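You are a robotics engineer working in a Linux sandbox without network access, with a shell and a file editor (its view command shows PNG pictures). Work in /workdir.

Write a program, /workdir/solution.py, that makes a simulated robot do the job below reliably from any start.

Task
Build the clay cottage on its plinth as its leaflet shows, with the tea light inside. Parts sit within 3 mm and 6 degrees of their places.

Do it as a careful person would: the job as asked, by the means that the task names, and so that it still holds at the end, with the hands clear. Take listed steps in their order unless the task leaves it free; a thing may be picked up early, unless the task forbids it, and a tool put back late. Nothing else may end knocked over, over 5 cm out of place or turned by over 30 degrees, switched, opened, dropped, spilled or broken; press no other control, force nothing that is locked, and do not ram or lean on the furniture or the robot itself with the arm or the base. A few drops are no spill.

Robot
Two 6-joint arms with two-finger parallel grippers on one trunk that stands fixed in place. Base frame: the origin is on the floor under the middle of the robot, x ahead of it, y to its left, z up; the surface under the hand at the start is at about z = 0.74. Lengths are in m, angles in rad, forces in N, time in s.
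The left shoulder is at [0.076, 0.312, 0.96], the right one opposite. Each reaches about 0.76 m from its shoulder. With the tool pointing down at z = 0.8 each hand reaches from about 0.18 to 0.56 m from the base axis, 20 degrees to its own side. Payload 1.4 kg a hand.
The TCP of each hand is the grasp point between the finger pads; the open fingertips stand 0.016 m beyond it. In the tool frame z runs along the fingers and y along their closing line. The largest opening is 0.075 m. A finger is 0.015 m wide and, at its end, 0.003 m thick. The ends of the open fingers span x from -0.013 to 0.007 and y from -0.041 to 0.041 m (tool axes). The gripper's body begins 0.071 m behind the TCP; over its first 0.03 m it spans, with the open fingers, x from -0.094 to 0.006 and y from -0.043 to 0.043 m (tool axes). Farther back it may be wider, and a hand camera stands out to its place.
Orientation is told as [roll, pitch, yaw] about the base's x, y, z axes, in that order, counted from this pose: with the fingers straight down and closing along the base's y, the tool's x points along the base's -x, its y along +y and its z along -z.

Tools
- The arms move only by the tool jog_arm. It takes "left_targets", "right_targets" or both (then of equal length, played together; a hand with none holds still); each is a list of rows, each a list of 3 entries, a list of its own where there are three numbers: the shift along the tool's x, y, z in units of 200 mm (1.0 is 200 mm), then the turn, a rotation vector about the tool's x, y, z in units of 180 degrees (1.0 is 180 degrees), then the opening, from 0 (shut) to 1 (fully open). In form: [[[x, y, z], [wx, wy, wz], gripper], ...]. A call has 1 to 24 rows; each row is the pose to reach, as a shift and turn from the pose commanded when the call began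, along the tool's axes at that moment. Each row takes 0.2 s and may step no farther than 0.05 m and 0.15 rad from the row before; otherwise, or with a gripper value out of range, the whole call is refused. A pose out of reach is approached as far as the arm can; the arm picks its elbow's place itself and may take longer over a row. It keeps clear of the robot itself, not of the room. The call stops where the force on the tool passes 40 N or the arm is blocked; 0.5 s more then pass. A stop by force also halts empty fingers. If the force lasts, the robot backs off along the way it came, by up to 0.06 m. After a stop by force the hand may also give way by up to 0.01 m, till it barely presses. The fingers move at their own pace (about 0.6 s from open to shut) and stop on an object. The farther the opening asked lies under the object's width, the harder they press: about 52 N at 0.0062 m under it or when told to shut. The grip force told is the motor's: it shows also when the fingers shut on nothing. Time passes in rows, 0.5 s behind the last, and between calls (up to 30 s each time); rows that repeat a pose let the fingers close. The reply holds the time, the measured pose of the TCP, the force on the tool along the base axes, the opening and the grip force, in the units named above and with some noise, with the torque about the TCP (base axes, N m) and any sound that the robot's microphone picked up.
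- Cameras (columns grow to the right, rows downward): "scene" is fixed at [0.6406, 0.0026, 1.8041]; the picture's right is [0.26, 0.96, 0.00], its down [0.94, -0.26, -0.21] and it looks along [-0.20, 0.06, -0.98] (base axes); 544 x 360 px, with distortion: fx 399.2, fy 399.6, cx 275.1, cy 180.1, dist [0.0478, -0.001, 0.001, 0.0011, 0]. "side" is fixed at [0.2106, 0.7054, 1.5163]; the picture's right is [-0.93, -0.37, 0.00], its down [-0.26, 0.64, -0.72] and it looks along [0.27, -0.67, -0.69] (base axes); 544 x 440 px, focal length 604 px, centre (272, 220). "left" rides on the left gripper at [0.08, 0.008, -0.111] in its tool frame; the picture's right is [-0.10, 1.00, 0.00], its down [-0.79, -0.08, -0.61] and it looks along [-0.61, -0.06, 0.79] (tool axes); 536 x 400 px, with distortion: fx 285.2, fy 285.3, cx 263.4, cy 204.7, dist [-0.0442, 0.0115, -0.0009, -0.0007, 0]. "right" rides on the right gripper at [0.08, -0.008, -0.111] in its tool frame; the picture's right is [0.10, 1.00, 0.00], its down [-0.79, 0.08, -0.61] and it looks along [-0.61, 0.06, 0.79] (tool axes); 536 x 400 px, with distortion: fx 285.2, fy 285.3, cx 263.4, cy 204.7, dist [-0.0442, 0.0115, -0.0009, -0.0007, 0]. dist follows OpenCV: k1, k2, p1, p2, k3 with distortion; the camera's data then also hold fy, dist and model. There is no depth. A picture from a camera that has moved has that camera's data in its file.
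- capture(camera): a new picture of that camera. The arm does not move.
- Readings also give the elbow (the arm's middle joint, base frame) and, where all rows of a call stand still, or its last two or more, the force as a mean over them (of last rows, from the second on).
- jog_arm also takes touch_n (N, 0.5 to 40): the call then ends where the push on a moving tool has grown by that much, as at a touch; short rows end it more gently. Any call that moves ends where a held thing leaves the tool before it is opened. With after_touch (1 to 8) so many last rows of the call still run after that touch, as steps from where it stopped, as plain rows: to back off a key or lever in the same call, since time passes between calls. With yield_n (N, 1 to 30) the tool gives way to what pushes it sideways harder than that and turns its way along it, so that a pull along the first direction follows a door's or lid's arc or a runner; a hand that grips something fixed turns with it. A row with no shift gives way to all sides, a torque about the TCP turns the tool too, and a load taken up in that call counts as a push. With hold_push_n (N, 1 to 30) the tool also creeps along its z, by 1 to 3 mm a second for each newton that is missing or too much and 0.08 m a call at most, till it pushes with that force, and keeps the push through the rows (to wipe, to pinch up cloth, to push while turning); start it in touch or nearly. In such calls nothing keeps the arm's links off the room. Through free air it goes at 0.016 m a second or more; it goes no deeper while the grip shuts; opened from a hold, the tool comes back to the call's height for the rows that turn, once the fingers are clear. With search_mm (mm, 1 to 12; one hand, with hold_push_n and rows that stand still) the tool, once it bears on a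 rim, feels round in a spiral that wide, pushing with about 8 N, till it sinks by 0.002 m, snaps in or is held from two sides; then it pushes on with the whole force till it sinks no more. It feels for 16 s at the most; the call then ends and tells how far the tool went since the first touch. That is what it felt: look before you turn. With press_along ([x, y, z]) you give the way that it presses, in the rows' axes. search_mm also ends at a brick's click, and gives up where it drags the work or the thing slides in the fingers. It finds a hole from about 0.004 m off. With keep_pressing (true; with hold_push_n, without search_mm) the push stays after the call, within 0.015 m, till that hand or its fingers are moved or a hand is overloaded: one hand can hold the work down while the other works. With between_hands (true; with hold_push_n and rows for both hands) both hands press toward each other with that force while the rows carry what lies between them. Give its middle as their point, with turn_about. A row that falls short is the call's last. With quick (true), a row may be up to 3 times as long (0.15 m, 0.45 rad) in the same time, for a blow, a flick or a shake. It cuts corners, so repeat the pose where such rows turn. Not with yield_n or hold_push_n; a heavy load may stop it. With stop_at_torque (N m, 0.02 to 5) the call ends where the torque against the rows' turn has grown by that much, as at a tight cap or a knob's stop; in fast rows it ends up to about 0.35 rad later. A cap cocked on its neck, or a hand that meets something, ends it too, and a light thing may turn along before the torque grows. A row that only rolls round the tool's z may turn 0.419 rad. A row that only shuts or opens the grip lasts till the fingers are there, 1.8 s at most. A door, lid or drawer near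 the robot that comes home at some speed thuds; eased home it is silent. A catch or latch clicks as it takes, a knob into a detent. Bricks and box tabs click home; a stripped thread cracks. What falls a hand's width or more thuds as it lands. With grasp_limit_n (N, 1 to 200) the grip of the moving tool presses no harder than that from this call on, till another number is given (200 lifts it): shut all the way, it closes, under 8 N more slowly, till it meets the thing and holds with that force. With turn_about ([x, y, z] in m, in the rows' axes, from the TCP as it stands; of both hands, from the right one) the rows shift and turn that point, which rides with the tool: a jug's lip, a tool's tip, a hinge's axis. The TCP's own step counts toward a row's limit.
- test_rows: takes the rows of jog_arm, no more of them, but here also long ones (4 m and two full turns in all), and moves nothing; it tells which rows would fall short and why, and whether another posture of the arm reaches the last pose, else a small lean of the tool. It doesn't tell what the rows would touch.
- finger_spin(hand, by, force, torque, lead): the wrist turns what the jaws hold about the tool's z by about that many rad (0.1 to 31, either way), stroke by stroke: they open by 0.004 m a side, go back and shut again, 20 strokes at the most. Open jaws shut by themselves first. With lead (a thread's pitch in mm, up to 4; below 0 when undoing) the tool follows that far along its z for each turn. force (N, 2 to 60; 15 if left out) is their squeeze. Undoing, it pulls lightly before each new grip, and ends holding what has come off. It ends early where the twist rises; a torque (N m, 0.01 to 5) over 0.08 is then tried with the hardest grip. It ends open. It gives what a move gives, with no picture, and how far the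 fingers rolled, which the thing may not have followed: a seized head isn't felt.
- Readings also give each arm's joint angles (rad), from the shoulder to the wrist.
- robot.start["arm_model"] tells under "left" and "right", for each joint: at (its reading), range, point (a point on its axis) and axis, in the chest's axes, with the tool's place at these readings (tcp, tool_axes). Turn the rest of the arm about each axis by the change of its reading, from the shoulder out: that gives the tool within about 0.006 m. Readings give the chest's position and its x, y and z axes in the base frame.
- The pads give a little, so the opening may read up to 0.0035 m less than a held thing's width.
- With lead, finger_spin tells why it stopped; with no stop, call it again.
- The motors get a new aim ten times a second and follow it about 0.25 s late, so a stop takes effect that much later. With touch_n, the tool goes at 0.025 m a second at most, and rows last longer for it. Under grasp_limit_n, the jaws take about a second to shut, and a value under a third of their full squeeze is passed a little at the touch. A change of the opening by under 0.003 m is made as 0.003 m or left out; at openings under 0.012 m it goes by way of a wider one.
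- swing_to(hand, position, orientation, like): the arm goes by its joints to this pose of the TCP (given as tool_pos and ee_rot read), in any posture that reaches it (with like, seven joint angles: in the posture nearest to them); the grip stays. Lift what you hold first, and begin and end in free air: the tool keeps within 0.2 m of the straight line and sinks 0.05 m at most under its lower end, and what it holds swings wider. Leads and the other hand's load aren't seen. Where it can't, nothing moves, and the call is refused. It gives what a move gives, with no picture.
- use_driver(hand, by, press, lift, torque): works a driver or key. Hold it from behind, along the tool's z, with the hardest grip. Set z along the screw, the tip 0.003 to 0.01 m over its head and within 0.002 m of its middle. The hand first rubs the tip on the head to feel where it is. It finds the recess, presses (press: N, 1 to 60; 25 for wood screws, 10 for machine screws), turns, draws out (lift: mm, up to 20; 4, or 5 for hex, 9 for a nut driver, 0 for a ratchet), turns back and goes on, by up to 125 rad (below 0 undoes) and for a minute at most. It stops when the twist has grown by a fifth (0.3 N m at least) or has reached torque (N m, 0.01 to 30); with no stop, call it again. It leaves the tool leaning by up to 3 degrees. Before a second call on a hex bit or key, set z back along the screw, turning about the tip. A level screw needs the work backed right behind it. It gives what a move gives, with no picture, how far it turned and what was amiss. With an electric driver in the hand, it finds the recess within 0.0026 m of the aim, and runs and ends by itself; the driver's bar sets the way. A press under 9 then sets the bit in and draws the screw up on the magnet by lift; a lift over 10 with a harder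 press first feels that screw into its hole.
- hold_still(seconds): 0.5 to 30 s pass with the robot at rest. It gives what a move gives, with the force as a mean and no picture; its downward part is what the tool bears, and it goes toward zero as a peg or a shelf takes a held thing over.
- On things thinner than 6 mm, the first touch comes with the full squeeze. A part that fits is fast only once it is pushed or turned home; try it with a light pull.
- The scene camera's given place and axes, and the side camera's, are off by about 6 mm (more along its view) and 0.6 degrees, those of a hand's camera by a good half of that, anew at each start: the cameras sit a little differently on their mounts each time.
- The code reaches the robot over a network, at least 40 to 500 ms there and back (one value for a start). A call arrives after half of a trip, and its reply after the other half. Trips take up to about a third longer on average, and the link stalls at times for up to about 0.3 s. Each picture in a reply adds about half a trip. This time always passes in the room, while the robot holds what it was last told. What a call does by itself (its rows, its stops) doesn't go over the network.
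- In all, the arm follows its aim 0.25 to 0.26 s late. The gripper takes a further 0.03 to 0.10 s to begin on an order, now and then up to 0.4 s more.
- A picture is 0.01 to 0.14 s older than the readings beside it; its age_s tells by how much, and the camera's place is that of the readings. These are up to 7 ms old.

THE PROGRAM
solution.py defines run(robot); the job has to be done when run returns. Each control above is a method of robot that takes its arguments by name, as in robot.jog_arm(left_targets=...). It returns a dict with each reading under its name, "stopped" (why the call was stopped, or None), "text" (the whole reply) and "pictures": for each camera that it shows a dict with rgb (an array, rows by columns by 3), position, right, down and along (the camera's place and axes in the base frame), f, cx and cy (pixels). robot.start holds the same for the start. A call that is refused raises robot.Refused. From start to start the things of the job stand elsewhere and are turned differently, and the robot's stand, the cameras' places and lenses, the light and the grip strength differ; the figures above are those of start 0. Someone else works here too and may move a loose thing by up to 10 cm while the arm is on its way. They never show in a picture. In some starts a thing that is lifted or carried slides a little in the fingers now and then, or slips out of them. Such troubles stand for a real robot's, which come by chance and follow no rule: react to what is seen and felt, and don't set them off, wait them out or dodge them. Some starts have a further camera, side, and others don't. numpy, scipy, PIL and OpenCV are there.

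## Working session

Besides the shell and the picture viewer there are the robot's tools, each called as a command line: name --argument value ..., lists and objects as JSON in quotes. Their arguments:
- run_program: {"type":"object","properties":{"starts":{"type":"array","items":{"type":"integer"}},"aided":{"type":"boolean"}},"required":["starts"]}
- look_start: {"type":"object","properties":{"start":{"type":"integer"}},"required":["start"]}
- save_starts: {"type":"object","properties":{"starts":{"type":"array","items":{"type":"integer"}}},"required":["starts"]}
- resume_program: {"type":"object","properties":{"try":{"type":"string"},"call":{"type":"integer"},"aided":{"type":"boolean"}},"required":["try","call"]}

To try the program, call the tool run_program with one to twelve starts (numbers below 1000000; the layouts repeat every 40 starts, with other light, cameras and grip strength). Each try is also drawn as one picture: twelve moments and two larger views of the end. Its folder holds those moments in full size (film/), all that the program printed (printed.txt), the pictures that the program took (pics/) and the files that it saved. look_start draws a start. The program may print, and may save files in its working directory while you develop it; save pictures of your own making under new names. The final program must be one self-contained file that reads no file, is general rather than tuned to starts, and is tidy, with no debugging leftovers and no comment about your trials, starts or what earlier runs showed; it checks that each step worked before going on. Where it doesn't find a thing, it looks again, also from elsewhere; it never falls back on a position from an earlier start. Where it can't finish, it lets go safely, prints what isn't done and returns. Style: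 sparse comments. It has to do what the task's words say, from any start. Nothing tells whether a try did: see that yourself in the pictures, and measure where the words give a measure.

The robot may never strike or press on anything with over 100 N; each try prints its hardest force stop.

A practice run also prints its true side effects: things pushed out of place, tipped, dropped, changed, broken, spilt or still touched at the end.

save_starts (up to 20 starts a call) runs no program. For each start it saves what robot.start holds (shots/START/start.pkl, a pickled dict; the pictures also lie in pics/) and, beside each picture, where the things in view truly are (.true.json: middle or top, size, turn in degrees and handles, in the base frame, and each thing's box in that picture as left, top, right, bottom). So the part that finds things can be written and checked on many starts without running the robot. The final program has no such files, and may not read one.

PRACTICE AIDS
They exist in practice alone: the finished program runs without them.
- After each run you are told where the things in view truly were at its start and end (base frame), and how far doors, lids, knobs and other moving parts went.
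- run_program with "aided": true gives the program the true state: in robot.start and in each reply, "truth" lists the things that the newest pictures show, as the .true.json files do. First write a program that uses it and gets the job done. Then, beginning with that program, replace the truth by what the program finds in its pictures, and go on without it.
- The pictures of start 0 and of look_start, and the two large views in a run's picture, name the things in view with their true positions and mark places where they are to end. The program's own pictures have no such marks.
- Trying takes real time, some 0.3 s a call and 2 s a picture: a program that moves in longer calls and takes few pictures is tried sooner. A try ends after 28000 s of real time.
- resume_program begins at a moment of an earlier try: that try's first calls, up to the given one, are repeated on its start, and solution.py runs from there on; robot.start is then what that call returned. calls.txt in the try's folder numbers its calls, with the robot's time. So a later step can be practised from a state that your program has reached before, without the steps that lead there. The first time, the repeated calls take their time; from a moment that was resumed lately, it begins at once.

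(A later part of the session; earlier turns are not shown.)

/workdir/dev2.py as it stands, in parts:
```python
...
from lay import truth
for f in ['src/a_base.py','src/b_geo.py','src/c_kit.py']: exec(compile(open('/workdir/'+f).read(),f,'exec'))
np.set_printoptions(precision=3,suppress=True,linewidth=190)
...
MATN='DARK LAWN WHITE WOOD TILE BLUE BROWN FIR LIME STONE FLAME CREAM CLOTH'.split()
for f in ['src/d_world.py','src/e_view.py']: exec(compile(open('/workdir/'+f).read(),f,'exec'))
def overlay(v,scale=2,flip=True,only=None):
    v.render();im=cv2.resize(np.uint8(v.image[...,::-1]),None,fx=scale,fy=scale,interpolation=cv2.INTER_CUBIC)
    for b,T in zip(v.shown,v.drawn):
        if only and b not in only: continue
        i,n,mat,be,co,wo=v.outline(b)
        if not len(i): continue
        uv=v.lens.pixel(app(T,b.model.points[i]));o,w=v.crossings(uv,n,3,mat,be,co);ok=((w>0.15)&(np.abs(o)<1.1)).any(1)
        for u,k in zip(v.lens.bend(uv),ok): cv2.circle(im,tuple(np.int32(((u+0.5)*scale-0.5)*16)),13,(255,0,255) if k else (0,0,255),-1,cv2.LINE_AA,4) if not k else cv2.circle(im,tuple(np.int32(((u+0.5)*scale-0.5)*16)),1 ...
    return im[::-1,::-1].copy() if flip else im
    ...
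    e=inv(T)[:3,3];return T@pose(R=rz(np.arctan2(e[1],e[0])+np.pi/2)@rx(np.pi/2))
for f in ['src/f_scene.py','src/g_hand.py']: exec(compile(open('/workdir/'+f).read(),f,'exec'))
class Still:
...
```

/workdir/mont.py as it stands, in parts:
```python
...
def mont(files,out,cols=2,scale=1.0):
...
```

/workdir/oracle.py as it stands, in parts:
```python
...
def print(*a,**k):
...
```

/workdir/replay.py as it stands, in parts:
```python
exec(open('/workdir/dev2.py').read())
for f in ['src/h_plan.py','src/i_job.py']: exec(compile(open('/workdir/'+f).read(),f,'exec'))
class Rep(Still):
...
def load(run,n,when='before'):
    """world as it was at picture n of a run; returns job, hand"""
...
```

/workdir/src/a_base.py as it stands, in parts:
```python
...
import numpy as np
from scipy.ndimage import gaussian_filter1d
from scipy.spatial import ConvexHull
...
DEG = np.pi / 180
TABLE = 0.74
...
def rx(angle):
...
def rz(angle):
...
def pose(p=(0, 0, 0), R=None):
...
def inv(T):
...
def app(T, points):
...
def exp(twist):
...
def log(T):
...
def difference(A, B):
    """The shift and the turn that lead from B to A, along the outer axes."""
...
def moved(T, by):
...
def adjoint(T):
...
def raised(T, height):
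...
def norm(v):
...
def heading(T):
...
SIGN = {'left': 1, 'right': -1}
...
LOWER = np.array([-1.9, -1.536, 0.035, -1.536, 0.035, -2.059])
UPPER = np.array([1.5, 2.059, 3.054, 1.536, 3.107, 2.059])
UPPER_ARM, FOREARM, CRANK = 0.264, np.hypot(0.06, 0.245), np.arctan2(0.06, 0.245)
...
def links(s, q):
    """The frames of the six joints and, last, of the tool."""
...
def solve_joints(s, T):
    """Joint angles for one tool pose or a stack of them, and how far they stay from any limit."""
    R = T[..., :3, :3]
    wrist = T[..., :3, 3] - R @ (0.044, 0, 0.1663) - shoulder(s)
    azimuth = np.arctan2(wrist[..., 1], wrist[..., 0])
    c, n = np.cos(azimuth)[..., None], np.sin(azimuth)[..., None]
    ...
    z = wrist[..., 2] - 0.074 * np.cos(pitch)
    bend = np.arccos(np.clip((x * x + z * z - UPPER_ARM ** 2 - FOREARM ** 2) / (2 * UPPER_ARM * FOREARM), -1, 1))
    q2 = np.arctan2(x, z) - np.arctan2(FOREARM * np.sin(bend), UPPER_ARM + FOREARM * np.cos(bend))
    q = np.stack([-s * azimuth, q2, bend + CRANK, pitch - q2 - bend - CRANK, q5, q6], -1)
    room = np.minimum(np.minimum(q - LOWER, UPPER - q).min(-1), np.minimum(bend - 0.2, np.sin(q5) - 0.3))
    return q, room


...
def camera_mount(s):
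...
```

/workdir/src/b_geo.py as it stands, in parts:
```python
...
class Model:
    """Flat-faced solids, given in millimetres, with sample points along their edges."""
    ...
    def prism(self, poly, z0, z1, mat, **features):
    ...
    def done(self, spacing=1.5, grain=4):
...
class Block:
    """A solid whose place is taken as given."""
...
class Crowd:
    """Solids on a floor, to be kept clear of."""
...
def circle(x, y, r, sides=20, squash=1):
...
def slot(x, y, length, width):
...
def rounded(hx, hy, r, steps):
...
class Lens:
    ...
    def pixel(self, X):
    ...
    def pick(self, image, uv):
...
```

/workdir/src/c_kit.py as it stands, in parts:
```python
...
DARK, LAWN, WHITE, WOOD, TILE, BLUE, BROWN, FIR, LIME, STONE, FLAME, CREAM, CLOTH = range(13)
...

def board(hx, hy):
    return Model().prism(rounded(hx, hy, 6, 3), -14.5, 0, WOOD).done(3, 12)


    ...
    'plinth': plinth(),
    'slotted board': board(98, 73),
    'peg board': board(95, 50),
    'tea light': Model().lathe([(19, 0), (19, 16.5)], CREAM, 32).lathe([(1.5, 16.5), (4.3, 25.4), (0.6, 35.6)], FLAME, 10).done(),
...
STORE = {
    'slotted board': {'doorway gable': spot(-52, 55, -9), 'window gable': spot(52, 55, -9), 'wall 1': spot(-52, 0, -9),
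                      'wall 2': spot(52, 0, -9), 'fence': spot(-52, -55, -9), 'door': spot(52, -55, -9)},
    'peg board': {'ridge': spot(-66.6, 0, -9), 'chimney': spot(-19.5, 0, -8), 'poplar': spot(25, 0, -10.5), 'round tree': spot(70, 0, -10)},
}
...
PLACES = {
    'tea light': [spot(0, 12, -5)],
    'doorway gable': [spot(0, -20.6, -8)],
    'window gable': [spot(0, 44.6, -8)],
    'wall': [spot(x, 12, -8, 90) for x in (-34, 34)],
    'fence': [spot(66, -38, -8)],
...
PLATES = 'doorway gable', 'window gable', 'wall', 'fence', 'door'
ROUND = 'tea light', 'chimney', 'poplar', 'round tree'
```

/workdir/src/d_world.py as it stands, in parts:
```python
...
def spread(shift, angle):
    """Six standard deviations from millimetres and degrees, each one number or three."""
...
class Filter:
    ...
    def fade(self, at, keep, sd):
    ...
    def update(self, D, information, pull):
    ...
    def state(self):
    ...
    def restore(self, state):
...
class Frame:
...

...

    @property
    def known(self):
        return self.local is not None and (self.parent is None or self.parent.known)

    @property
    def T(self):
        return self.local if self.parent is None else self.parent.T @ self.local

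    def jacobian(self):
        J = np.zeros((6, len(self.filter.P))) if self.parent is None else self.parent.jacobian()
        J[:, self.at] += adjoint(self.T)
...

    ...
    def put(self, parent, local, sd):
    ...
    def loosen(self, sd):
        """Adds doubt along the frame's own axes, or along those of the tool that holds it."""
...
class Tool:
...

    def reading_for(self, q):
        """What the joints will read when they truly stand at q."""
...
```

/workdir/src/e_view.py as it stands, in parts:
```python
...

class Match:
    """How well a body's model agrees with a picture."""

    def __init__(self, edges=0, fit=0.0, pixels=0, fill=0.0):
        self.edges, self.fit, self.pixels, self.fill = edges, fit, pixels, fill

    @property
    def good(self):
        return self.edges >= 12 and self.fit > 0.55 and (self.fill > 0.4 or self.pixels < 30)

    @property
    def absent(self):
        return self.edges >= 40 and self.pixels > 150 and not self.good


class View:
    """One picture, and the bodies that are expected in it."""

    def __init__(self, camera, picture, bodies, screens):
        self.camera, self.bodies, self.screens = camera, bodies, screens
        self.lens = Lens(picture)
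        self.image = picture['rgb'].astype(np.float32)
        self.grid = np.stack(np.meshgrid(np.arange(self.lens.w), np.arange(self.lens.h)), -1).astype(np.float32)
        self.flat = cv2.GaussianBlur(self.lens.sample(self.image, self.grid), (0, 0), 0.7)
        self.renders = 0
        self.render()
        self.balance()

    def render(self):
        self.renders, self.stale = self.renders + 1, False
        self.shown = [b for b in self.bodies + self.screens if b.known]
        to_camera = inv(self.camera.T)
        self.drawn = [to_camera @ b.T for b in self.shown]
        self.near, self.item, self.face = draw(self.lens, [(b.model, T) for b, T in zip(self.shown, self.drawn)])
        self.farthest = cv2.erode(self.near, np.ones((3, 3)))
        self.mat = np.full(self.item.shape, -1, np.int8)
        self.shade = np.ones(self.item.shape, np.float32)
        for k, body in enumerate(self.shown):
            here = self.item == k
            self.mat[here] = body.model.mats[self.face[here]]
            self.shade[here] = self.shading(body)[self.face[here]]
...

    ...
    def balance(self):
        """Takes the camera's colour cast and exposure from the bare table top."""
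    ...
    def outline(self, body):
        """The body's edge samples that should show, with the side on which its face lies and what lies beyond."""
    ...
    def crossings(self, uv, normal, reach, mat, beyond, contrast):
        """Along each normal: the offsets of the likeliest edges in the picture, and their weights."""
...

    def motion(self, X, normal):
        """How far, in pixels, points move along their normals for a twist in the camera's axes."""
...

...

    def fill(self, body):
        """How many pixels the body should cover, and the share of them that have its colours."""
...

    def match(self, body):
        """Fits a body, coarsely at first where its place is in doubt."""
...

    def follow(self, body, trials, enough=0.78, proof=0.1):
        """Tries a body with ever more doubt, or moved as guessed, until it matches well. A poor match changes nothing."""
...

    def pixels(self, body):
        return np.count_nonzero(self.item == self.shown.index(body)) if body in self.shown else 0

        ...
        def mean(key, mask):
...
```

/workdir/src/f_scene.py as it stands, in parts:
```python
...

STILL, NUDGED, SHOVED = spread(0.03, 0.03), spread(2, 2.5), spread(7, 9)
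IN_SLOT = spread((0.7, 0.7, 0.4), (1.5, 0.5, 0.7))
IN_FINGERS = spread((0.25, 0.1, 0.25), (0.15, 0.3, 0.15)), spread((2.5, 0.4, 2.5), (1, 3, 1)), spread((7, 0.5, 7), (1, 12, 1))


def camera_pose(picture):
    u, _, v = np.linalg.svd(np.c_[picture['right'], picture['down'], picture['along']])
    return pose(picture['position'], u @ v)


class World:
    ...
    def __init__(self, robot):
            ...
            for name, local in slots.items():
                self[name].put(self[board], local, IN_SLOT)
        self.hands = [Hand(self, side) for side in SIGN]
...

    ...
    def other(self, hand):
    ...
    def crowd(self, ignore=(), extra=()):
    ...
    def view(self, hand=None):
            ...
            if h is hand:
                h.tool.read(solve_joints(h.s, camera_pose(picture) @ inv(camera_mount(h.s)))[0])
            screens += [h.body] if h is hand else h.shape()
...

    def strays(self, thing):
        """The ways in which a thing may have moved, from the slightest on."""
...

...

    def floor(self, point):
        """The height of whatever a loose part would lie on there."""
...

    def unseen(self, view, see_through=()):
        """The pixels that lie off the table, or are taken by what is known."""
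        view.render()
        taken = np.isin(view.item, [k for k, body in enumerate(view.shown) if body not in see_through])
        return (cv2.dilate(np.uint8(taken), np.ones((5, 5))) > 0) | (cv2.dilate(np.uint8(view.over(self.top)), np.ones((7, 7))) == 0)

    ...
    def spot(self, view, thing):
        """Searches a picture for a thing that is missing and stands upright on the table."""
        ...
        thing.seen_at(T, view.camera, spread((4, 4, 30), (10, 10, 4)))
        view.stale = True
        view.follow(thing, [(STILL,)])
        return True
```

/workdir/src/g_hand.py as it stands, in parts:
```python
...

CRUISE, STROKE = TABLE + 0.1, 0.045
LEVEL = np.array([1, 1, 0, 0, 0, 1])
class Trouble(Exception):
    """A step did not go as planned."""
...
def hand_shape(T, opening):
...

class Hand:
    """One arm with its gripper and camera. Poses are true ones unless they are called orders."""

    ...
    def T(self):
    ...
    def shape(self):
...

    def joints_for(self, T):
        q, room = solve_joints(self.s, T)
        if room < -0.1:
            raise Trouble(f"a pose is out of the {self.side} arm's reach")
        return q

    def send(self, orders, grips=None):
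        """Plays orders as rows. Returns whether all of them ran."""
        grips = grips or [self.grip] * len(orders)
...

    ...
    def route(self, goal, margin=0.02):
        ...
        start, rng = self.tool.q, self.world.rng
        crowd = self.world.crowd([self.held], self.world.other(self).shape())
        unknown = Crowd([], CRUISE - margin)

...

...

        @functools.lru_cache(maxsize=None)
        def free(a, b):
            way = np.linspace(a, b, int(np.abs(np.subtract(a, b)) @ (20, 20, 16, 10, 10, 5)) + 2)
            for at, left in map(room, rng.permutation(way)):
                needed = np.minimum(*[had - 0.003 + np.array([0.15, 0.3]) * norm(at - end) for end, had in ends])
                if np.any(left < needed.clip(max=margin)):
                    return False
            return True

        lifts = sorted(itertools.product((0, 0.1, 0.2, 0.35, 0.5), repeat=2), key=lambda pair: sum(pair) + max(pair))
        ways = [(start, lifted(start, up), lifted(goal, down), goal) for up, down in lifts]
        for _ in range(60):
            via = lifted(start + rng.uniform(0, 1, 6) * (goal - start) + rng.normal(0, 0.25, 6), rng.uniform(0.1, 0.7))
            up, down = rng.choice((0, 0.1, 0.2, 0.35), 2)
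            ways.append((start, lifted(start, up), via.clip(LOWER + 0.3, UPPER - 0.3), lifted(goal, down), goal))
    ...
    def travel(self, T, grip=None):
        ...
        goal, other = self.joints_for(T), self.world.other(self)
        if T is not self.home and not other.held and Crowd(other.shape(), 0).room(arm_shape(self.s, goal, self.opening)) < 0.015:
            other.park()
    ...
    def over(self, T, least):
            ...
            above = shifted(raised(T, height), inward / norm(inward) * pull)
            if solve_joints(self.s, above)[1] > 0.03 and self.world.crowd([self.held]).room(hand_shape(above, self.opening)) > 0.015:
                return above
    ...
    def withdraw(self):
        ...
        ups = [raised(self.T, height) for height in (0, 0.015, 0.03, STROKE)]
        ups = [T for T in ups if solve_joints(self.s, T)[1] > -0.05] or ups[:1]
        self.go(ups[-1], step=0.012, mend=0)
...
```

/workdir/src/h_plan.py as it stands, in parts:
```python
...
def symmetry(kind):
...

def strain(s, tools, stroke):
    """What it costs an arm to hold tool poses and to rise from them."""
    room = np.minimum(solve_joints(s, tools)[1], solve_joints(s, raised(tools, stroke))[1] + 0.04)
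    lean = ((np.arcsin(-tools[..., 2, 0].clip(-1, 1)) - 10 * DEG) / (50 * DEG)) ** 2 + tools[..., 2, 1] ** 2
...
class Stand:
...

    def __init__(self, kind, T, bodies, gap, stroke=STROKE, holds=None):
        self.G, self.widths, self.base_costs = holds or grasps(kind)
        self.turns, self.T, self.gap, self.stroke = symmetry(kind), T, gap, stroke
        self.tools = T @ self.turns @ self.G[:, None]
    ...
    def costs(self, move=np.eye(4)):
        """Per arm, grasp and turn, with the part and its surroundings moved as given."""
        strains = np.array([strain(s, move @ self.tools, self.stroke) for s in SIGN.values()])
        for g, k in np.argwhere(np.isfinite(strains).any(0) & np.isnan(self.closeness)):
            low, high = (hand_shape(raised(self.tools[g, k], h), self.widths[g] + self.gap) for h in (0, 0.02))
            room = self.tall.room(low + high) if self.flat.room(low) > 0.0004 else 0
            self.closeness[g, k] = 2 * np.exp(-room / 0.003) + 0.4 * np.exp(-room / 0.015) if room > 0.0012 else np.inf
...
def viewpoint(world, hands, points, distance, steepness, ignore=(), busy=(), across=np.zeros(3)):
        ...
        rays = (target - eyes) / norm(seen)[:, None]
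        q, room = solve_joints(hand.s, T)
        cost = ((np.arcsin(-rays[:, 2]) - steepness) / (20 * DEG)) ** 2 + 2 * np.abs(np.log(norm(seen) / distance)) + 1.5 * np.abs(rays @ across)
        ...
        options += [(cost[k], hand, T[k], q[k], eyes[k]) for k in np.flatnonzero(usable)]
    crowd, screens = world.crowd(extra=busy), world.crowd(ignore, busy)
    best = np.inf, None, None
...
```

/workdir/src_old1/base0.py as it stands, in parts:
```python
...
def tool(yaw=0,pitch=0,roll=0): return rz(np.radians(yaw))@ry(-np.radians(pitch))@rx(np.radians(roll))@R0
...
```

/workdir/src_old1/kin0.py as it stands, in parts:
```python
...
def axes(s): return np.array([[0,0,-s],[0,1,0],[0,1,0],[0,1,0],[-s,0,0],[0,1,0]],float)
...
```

```bash
cd /workdir; python3 - <<'E'
import re
def sub(f,a,b,n=1):
    s=open(f).read();assert s.count(a)>=1,(f,a);open(f,'w').write(s.replace(a,b) if n==0 else s.replace(a,b,n))
def cut(f,a,b,new):
    s=open(f).read();i=s.index(a);k=s.index(b,i);open(f,'w').write(s[:i]+new+s[k:])
# kit
sub('src/c_kit.py','''def board(hx, hy):
    return Model().prism(rounded(hx, hy, 6, 3), -14.5, 0, WOOD).done(3, 12)''','''def board(hx, hy, sockets):
    return Model().prism(rounded(hx, hy, 6, 3), -14.5, 0, WOOD, pockets=[(socket, 9) for socket in sockets]).done(3, 12)''')
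sub('src/c_kit.py',"board(98, 73),","""board(98, 73, [slot(52 * a, y, length, 9.4) for a in (-1, 1) for y, length in [(55, 79), (0, 59)]]
                           + [slot(-52, -55, 55, 8.4), slot(52, -55, 25, 8.4)]),""")
sub('src/c_kit.py',"board(95, 50),","board(95, 50, [slot(-66.7, 0, 8.4, 56), circle(-19.5, 0, 3.6, 12), circle(25, 0, 4.5, 12), circle(70, 0, 4.5, 12)]),")
sub('src/a_base.py','from scipy.ndimage','from scipy.linalg import block_diag\nfrom scipy.ndimage')
# view
f='src/e_view.py'
cut(f,'class Match:','class View:','''class Match:
    """How well a body's model agrees with a picture."""

    def __init__(self, edges=0, worth=0.0, fit=0.0, pixels=0, fill=0.0):
        self.edges, self.worth, self.fit, self.pixels, self.fill = edges, worth, fit, pixels, fill

    @property
    def good(self):
        return self.edges >= 12 and self.fit > 0.55 and (self.fill > 0.4 or self.pixels < 30)

    @property
    def absent(self):
        return self.edges >= 40 and self.pixels > 150 and not self.good


def support(found):
    """The length of edges that agree, beyond what chance would give."""
    return sum(match.worth * (match.fit - 0.35) for match in found.values() if match.good)


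class Trace:
    """A body's edge samples in a picture. Twists are motions of the body along the camera's axes."""

    def __init__(self, view, body):
        self.view, self.body, self.twist, self.fit = view, body, np.zeros(6), 0.0
        i, self.normal, *self.sides, self.worth = view.outline(body)
        to_camera = inv(view.camera.T)
        self.X = app(to_camera @ body.T, body.model.points[i])
        self.uv = view.lens.pixel(self.X)
        self.D = adjoint(to_camera) @ (body.jacobian() - view.camera.jacobian())
        self.prior = self.D @ body.filter.P @ self.D.T
        J = self.motion(self.X)
        self.doubt = np.percentile(np.sqrt(((J @ self.prior) * J).sum(1).clip(0)), 90) if len(i) else 0
        self.reach = np.ceil(np.clip(3 * self.doubt + 1.5, 3, 45))

    @functools.cached_property
    def edges(self):
        offset, weight = self.view.crossings(self.uv, self.normal, self.reach, *self.sides)
        if self.body not in self.view.screens:
            weight = weight * ~self.view.lens.pick(self.view.hidden, self.uv[:, None] + offset[..., None] * self.normal[:, None])
        return offset, weight

    def motion(self, X):
        """How far, in pixels, a twist moves the samples along their normals."""
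        along = self.normal * self.view.lens.f
        g = np.c_[along / X[:, 2:], -(along * X[:, :2]).sum(1) / X[:, 2] ** 2]
        return np.c_[g, np.cross(X, g)]

    def expected(self):
        return ((self.view.lens.pixel(app(exp(self.twist), self.X)) - self.uv) * self.normal).sum(1)

    def votes(self, shifts, width):
        step = 1 + len(self.uv) // 200
        offset, weight, normal, worth = (values[::step] for values in (*self.edges, self.normal, self.worth))
        return (weight * np.exp(-0.5 * ((offset - (shifts @ normal.T)[..., None]) / width) ** 2)).max(2) @ worth * step

    def equations(self, width, expected=None):
        """The information and the pull of the edges that lie about where they are expected."""
        (offset, weight), now = self.edges, self.expected()
        odds = weight * np.exp(-0.5 * ((offset - (now if expected is None else expected)[:, None]) / width) ** 2)
        odds /= odds.sum(1, keepdims=True) + 0.08
        trust, J = odds.sum(1), self.motion(app(exp(self.twist), self.X))
        weighted = J.T * (trust * self.worth / (0.8 * width) ** 2)
        return weighted @ J, weighted @ ((odds * offset).sum(1) / trust.clip(1e-9) - now + J @ self.twist)

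    def softened(self, width, expected=None, coarse=False):
        """The same, allowing for the model's own errors."""
        information, pull = self.equations(width, expected)
        about = adjoint(pose(self.X.mean(0)))
        floor = about @ np.diag(np.square(spread(0.08, 0.08) * (1 + 3 * self.X[:, 2].mean()) * (4 if coarse else 1))) @ about.T
        soften = np.linalg.inv(np.eye(6) + information @ floor) / (6 if coarse else 1)
        return soften @ information, soften @ pull

    def judge(self, tolerance):
        offset, weight = self.edges
        self.fit = ((weight > 0.15) & (np.abs(offset - self.expected()[:, None]) < tolerance)).any(1) @ self.worth / self.worth.sum()
        if self.twist @ np.linalg.solve(self.prior + 1e-12 * np.eye(6), self.twist) > 45:
            self.fit = min(self.fit, 0.3)


''')
cut(f,'    def motion(self, X, normal):','    def fill(self, body):','''    def align(self, traces, coarse=False):
        """Draws the models onto the picture's edges together. The filter is told of those that agree, which are returned."""
        filter, starts, widths = self.camera.filter, [None] * len(traces), [max(trace.doubt, 0.8) for trace in traces]
        if coarse:
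            reach = max(trace.reach for trace in traces)
            shifts, width = np.array(list(itertools.product(np.linspace(-reach, reach, 21), repeat=2))), max(reach / 8, 1.5)
            shift = shifts[np.argmax(sum(trace.votes(shifts, width) for trace in traces) * np.exp(-0.1 * (norm(shifts) / reach) ** 2))]
            starts, widths = [trace.normal @ shift for trace in traces], [1.5 * width] * len(traces)
        D = np.concatenate([trace.D for trace in traces])
        prior, finest = D @ filter.P @ D.T, 1.0 if coarse else 0.7
        for widths in np.geomspace(widths, finest, 9):
            informations, pulls = zip(*map(Trace.softened, traces, widths, starts))
            twists = prior @ np.linalg.solve(np.eye(len(D)) + block_diag(*informations) @ prior, np.concatenate(pulls))
            for trace, twist in zip(traces, twists.reshape(-1, 6)):
                trace.twist = twist
            starts = [None] * len(traces)
        for trace in traces:
            trace.judge(1.6 if coarse else 1.1)
        agreeing = [trace for trace in traces if trace.fit > (0.4 if coarse else 0.55)]
        if agreeing:
            informations, pulls = zip(*[trace.softened(finest, None, coarse) for trace in agreeing])
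            filter.update(np.concatenate([trace.D for trace in agreeing]), block_diag(*informations), np.concatenate(pulls))
        return agreeing

''')
cut(f,'    def match(self, body):','    def pixels(self, body):','''    def match(self, bodies):
        """Fits bodies to the picture: coarsely, one group after another, while their places are in doubt, then all at once."""
        before, rounds, drawn, lost = self.camera.filter.state(), collections.Counter(), set(), []
        while True:
            self.refresh()
            traces = [Trace(self, body) for body in bodies if body not in [trace.body for trace in lost] and self.pixels(body)]
            traces = [trace for trace in traces if len(trace.uv) >= 12]
            groups = collections.defaultdict(list)
            for trace in traces:
                if trace.reach > 7 and rounds[trace.body] < 2:
                    groups[trace.body.root].append(trace)
            if not groups:
                break
            group = max(groups.values(), key=lambda group: sum(trace.worth.sum() for trace in group))
            rounds.update(trace.body for trace in group)
            agreeing = self.align(group, coarse=True)
            drawn.update(trace.body for trace in agreeing)
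            lost += [] if agreeing else group
        if traces:
            self.align(traces)
        found = {trace.body: Match(len(trace.uv), trace.worth.sum(), trace.fit, *self.fill(trace.body)) for trace in traces + lost}
        misled = [body for body in drawn if body in found and not found[body].good]
        if misled:
            self.camera.filter.restore(before)
            found.update(self.match([body for body in bodies if body not in misled]))
        return found

    def explain(self, bodies, suspects, enough=0.8):
        """Fits bodies, and tries for each suspect that fits poorly the changes that are given for it, each with the proof that it needs."""
        filter = self.camera.filter
        before = filter.state()
        best, after = self.match(bodies), filter.state()
        for group, changes in suspects:
            kept, bar = before, 0
            for proof, change in changes:
                matches = [best[body] for body in group if body in best]
                worth = sum(match.worth for match in matches)
                if sum(match.edges for match in matches) < 20 or sum(match.worth * match.fit for match in matches) > enough * worth:
                    break
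                filter.restore(before)
                change()
                changed, found = filter.state(), self.match(bodies)
                needed = proof * max(0.12 * worth, 6)
                if support(found) - needed > support(best) - bar:
                    best, after, kept, bar = found, filter.state(), changed, needed
            before = kept
        filter.restore(after)
        self.found.update(best)

''')
sub(f,'''        self.renders = 0
        self.render()
        self.balance()

    def render(self):
        self.renders, self.stale = self.renders + 1, False
        self.shown = [b for b in self.bodies + self.screens if b.known]
        to_camera = inv(self.camera.T)
        self.drawn = [to_camera @ b.T for b in self.shown]
        self.near''','''        self.found, self.shown, self.drawn = collections.defaultdict(Match), [], []
        self.refresh()
        self.balance()

    def refresh(self):
        """Draws the bodies anew if any of them has moved."""
        shown, to_camera = [b for b in self.bodies + self.screens if b.known], inv(self.camera.T)
        drawn = [to_camera @ b.T for b in shown]
        if shown == self.shown and np.allclose(drawn, self.drawn, atol=1e-6):
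            return
        self.shown, self.drawn = shown, drawn
        self.near''')
sub(f,'''    def pixels(self, body):
        return np.count_nonzero(self.item == self.shown.index(body)) if body in self.shown else 0''','''    def pixels(self, body):
        return self.areas[self.shown.index(body)] if body in self.shown else 0''')
sub(f,'''        for k, body in enumerate(self.shown):
            here = self.item == k
''','''        self.areas = np.bincount(self.item.ravel() + 1, minlength=len(shown) + 1)[1:]
        for k in np.flatnonzero(self.areas):
            body, here = shown[k], self.item == k
''')
f='src/d_world.py'
sub(f,'''    def jacobian(self):
        J = np.zeros((6, len(self.filter.P))) if''','''    @property
    def root(self):
        return self.parent.root if isinstance(self.parent, Frame) else self

    def jacobian(self):
        J = np.zeros((6, len(self.filter.P))) if''')
sub(f,'''    def reading_for(self, q):''','''    def loosen(self):
        self.filter.fade(slice(self.at.stop - 6, self.at.stop), 1, 3 * self.PRIOR[-1])

    def solve(self, T):
        """True joint angles for poses, and how far their readings would stay from any limit."""
        q = solve_joints(self.s, T)
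        read = q - self.errors[0] - self.errors[1] * np.sin(q - self.USUAL) - self.errors[2] * (1 - np.cos(q - self.USUAL))
        bend = np.minimum(q, read)[..., 2] - CRANK
        return q, np.minimum(np.minimum(read - LOWER, UPPER - read).min(-1), np.minimum(bend - 0.24, np.sin(read[..., 4]) - 0.3))

    def reading_for(self, q):''')
f='src/a_base.py'
sub(f,'''"""Joint angles for one tool pose or a stack of them, and how far they stay from any limit."""''','''"""Joint angles for one tool pose or a stack of them; the elbow stays a little bent."""''')
sub(f,"(2 * UPPER_ARM * FOREARM), -1, 1))","(2 * UPPER_ARM * FOREARM), -1, 0.995))")
sub(f,'''    q = np.stack([-s * azimuth, q2, bend + CRANK, pitch - q2 - bend - CRANK, q5, q6], -1)
    room = np.minimum(np.minimum(q - LOWER, UPPER - q).min(-1), np.minimum(bend - 0.2, np.sin(q5) - 0.3))
    return q, room''','''    return np.stack([-s * azimuth, q2, bend + CRANK, pitch - q2 - bend - CRANK, q5, q6], -1)''')
E
grep -h "other arm" runs/013*/log.txt | head -3 | cut -c1-400; grep -h TEXT runs/013*/log.txt | cut -c1-260 | sed 's/[0-9.]\+/N/g' | sort | uniq -c | sort -rn | head
```

```text
 563 TEXT None ['right hand out of reach, approached as far as the arm can: row 14 (row 14: the arm would meet the other arm; short by 0.028 m and 0.052 rad)', "right joints allow a turn about the tool's z of: [0.175, 0.0]"]
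 564 TEXT None ['left hand out of reach, approached as far as the arm can: row 1 (row 1: the arm would meet the other arm; short by 0.004 m and 0.0 rad)', "left joints allow a turn about the tool's z of: [0.0, 0.0]"]
 566 TEXT None ['left hand out of reach, approached as far as the arm can: row 1 (row 1: the arm would meet the other arm; short by 0.008 m and 0.0 rad)', "left joints allow a turn about the tool's z of: [0.0, 0.0]"]
    101 N TEXT None ['right hand out of reach, approached as far as the arm can: row N (row N: the arm would meet the other arm; short by N m and N rad)', "right joints allow a turn about the tool's z of: [N, N]"]
     29  N TEXT None ['right hand out of reach, approached as far as the arm can: row N (row N: the arm would meet the other arm; short by N m and N rad)', "right joints allow a turn about the tool's z of: [N, N]"]
     18 N TEXT None ['right hand out of reach, approached as far as the arm can: row N (row N: the arm would meet the other arm; short by N m and N rad)', "right joints allow a turn about the tool's z of: [N, N]", 'stops so far: N, the hardest at N N']
      7 N TEXT None ['right hand out of reach, approached as far as the arm can: row N (row N: the arm would meet the other arm; short by N m and N rad)', "right joints allow a turn about the tool's z of: [N, N]", 'stops so far: N, the hardest at N N
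      4  N TEXT stopped in row N (left hand): the force on the tool passed its limit at N N (the readings are from after the stop); the commanded pose is now the measured one ["left joints allow a turn about the tool's z of: [N, -N]", 'stops so far: N, the 
      2  N TEXT None ['left hand out of reach, approached as far as the arm can: row N (row N: the arm would meet the other arm; short by N m and N rad)', "left joints allow a turn about the tool's z of: [N, N]"]
      1 N TEXT stopped in row N (left hand): the arm was blocked; the commanded pose is now the measured one ["left joints allow a turn about the tool's z of: [N, -N]", 'stops so far: N', 'stopped in row N (left hand): the arm was blocked; the commanded p
      1 N TEXT None ['left hand out of reach, approached as far as the arm can: row N (row N: the arm would meet the other arm; short by N m and N rad)', "left joints allow a turn about the tool's z of: [N, N]", 'stops so far: N, the hardest at N N']
      1 N TEXT None ["left hand out of reach, approached as far as the arm can: row N (row N: the arm can't take that pose from this posture; short by N m and N rad)", "left joints allow a turn about the tool's z of: [N, N]", 'stops so far: N']
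      1  N TEXT stopped in row N (left hand): the force on the tool passed its limit at N N (the readings are from after the stop); the commanded pose is now the measured one ["left joints allow a turn about the tool's z of: [N, -N]", 'stops so far: N, the
```

```bash
cd /workdir; cat > ed.py <<'E'
def sub(f,a,b,n=1):
    s=open(f).read();assert s.count(a)>=1,(f,a);open(f,'w').write(s.replace(a,b) if n==0 else s.replace(a,b,n))
def cut(f,a,b,new):
    s=open(f).read();i=s.index(a);k=s.index(b,i) if b else len(s);open(f,'w').write(s[:i]+new+s[k:])
E
python3 - <<'E'
from ed import *
f='src/f_scene.py'
cut(f,'STILL, NUDGED','def camera_pose','''STILL, NUDGED, SHOVED = spread(0.03, 0.03), spread(2, 2.5), spread(7, 9)
ON_BOARD, ON_PLINTH = spread((0.8, 0.5, 0.3), (1, 0.4, 0.7)), spread((0.35, 0.35, 0.2), (0.6, 0.3, 0.5))
IN_FINGERS = spread((0.12, 0.05, 0.12), (0.08, 0.15, 0.08))
PUSHED, SLIPPED = spread((2, 0.3, 2), (0.7, 3, 0.7)), spread((7, 0.5, 7), (1, 12, 1))


''')
sub(f,"self[name].put(self[board], local, IN_SLOT)","self[name].put(self[board], local, ON_BOARD)")
sub(f,"h.tool.read(solve_joints(h.s, camera_pose(picture) @ inv(camera_mount(h.s)))[0])","h.tool.read(solve_joints(h.s, camera_pose(picture) @ inv(camera_mount(h.s))))")
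cut(f,'    def strays(self, thing):','    def floor(self','''    def socket(self, part):
        """The pose that the nearest place on its board or on the plinth gives a part."""
        places = PLACES[part.kind] if part.parent is self.plinth else [STORE[part.parent.name][part.name]]
        gaps = [inv(part.local) @ place @ S for place in places for S in symmetry(part.kind)]
        gap = min(gaps, key=lambda gap: norm(log(gap) * (1, 1, 1, 0.03, 0.03, 0.03)))
        return part.local @ gap @ pose(R=rz(-heading(gap) * (part.kind in ROUND)))

    def strays(self, thing):
        """The ways in which a thing may have moved, from the likeliest on, each with the proof that it needs."""
        def loosen(sd):
            return functools.partial(thing.loosen, sd)

        def lean(angle):
            tilt = spot(0, 0, 4) @ pose(R=rx(angle * DEG)) @ spot(0, 0, -4)
            return functools.partial(thing.put, thing.parent, self.socket(thing) @ tilt, ON_PLINTH if thing.parent is self.plinth else ON_BOARD)

        if isinstance(thing.parent, Tool):
            return [(0.7, loosen(PUSHED)), (1.2, loosen(SLIPPED))]
        if thing.parent is None:
            upright = np.abs(thing.T[2, :3])
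            return [(proof, loosen(sd * np.r_[1.1 - upright, 0.05 + upright / 2])) for proof, sd in [(0.5, NUDGED), (1, SHOVED)]]
        most = 5.7 if thing.parent is self.plinth else 8.5
        leans = [(0.7, lean(angle)) for angle in (-most, most) if thing.kind in PLATES]
        free = [(1.2, loosen(NUDGED)), (2, loosen(SHOVED))] if thing.parent is self.plinth else []
        return [(0.2, lean(0)), *leans, *free]

    def look(self, hand=None, focus=()):
        """Takes a picture and fits all that should show in it. Only what is held or in focus may have moved."""
        view, things = self.view(hand), [thing for thing in self.things.values() if thing.known]
        held = [h.held for h in self.hands if h.held]
        for thing in things:
            thing.loosen(IN_FINGERS if thing in held else STILL)
        suspects = [([thing for thing in things if thing not in held], [(1, hand.tool.loosen)])] if hand else []
        for thing in filter({*focus, *held}.__contains__, things):
            suspects.append(([thing] + [part for part in things if part.parent is thing], self.strays(thing)))
        view.explain(things, suspects)
        return view

''')
sub(f,'''        view.render()
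        taken''','''        view.refresh()
        taken''')
sub(f,'''        view.stale = True
        view.follow(thing, [(STILL,)])
''','''        view.match([thing, *stored])
''')
sub('dev2.py','v.render();','v.refresh();')
# plan / hand: solve
f='src/g_hand.py'
cut(f,'    def joints_for(self, T):','    def send(','''    def joints_for(self, T):
        q = solve_joints(self.s, T)
        q = q.clip(LOWER + self.tool.errors[0], UPPER + self.tool.errors[0])
        if norm(difference(links(self.s, q)[-1], T) * (1, 1, 1, 0.1, 0.1, 0.1)) > 0.012:
            raise Trouble(f"a pose is out of the {self.side} arm's reach")
        return q

''')
sub(f,'''class Hand:''','''@functools.lru_cache(maxsize=None)
def padded(model):
    model = copy.copy(model)
    model.hulls = [planes - (0, 0, 0, ARM_PAD) for planes in model.hulls]
    model.bounds = model.bounds[0] - ARM_PAD, model.bounds[1] + ARM_PAD
    return model


def keep_out(blocks):
    """The room that the robot keeps free round an arm."""
    return [Block(padded(block.model), block.T) for block in blocks]


class Hand:''')
sub(f,"CRUISE, STROKE = TABLE + 0.1, 0.045","CRUISE, STROKE, ARM_PAD = TABLE + 0.1, 0.045, 0.02")
sub(f,"self.world.crowd([self.held], self.world.other(self).shape())","self.world.crowd([self.held], keep_out(self.world.other(self).shape()))")
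sub(f,"Crowd(other.shape(), 0).room(","Crowd(keep_out(other.shape()), 0).room(")
sub(f,"solve_joints(self.s, above)[1]","self.tool.solve(above)[1]")
sub(f,"solve_joints(self.s, T)[1] > -0.05","self.tool.solve(T)[1] > -0.05")
E
cat > step.py <<'E'
exec(open('/workdir/replay.py').read())
def step(run,n,show=True):
    j,h,e=load(run,n,'before');w=j.world
    if show: im=overlay(w.view(h),2)
    T0=h.camera.T if h else None;L={t:t.local for t in w.things.values() if t.known};t0=time.time()
    v=w.look(h,[w[x] for x in e['focus'] if x])
    print(n,'%.2fs'%(time.time()-t0),'cam',(log(inv(T0)@h.camera.T)*[1e3,1e3,1e3,57,57,57]).round(1) if h else '',e['focus'])
    for t,m in v.found.items():
        d=log(inv(L[t])@t.local)*[1e3,1e3,1e3,57,57,57]
        print('%14s'%t.name,m.edges,'%.2f %.2f'%(m.fit,m.fill),d.round(1) if np.abs(d).max()>0.5 else '')
    return [im,overlay(v,2)] if show else []
if __name__=='__main__':
    mont(sum([step(glob.glob('/workdir/runs/'+sys.argv[1])[0].split('/')[-1],int(n)) for n in sys.argv[2:]],[]),'/tmp/a.png',2,0.8)
E
python3 - <<'E'
from ed import *
f='src/h_plan.py'
sub(f,'''def strain(s, tools, stroke):''','''def strain(hand, tools, stroke):''')
sub(f,"np.minimum(solve_joints(s, tools)[1], solve_joints(s, raised(tools, stroke))[1] + 0.04)","np.minimum(hand.tool.solve(tools)[1], hand.tool.solve(raised(tools, stroke))[1] + 0.04)")
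sub(f,"def __init__(self, kind, T, bodies, gap, stroke=STROKE, holds=None):","def __init__(self, hands, kind, T, bodies, gap, stroke=STROKE, holds=None):")
sub(f,"self.turns, self.T, self.gap, self.stroke = symmetry(kind), T, gap, stroke","self.hands, self.turns, self.T, self.gap, self.stroke = hands, symmetry(kind), T, gap, stroke")
sub(f,"[strain(s, move @ self.tools, self.stroke) for s in SIGN.values()]","[strain(hand, move @ self.tools, self.stroke) for hand in self.hands]")
sub(f,'''            low, high = (hand_shape(raised(self.tools[g, k], h), self.widths[g] + self.gap) for h in (0, 0.02))
            room = self.tall.room(low + high) if''','''            low, high, top = (hand_shape(raised(self.tools[g, k], h), self.widths[g] + self.gap) for h in (0, 0.02, 0.04))
            room = self.tall.room(low + high + top[:1]) if''')
sub(f,"q, room = solve_joints(hand.s, T)","q, room = hand.tool.solve(T)")
sub(f,"world.crowd(extra=busy), world.crowd(ignore, busy)","world.crowd(extra=keep_out(busy)), world.crowd(ignore, busy)")
E
python3 step.py 013_start39 53; python3 step.py 013_start12 169;  python3 step.py 013_start2 275 299
```

```text
53 0.41s cam [ 8.8 14.  -4.5  0.   1.2  3.2] ['window gable', 'slotted board']
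        plinth 792 0.96 1.00 [ 0.5 -0.1 -0.1  0.   0.   0.1]
 slotted board 101 0.95 1.00 [-0.4 -0.7 -0.1  0.  -0.  -0. ]
     peg board 210 0.91 0.99 
     tea light 117 0.93 0.94 
  window gable 144 0.90 0.98 [ 3.5 -0.4 -0.9  0.5 -1.   0.5]
        wall 2 206 0.81 0.76 
          door 78 0.92 0.98 
        roof 1 341 0.77 0.89 [-0.6  0.3  0.   0.  -0.   0.1]
        roof 2 291 0.65 0.72 [ 0.  -0.6  0.1  0.1 -0.  -0. ]
         ridge 127 0.94 1.00 
169 0.39s cam [ 0.2 -0.2 -0.6 -0.1 -0.1  0. ] ['fence', 'slotted board']
 slotted board 254 0.93 1.00 
         fence 141 0.58 1.00 
275 1.67s cam [-0.  -0.7  0.8  0.1  0.   0.1] ['plinth', 'ridge']
        plinth 279 0.91 1.00 
 slotted board 182 0.92 1.00 
 doorway gable 22 0.87 0.97 
  window gable 75 0.74 0.99 
         fence 173 0.74 1.00 
        roof 1 197 0.66 0.94 
        roof 2 241 0.78 0.97 
         ridge 193 0.60 1.00 
       chimney 86 0.74 0.88 
299 3.62s cam [-0.4 -0.5 -0.2  0.  -0.1  0.1] ['plinth', 'ridge']
        plinth 251 0.95 1.00 
 slotted board 308 0.87 1.00 
 doorway gable 24 0.71 0.89 
  window gable 99 0.77 0.99 
         fence 149 0.75 1.00 
        roof 1 241 0.77 0.94 
        roof 2 224 0.76 0.94 
         ridge 170 0.63 1.00 
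       chimney 106 0.34 0.86 
```

```bash
cd /workdir; cat > t.py <<'E'
exec(open('/workdir/rv.py').read().split("if __name__")[0])
def ov2(run,n,name,half=70,scale=4):
    j,h,e=load(run,n,'before');w=j.world;v=w.look(h,[w[x] for x in e['focus'] if x]);im=overlay(v,scale,flip=False)
    b=w[name];c=v.lens.bend(v.lens.pixel(app(inv(v.camera.T)@b.T,b.model.middle)))
    x,y=np.clip(c,half,(v.lens.w-half,v.lens.h-half)).astype(int)*scale;im=im[y-half*scale:y+half*scale,x-half*scale:x+half*scale][::-1,::-1].copy()
    cv2.putText(im,'#%d %.2f'%(n,v.found[b].fit),(4,16),0,0.55,(0,0,255),2);return im
if __name__=='__main__': mont([ov2('013_start12',169,'fence'),ov2('013_start2',275,'ridge'),ov2('013_start2',299,'chimney')],'/tmp/a.png',3)
E
python3 t.py
```

```text
(no output)
```

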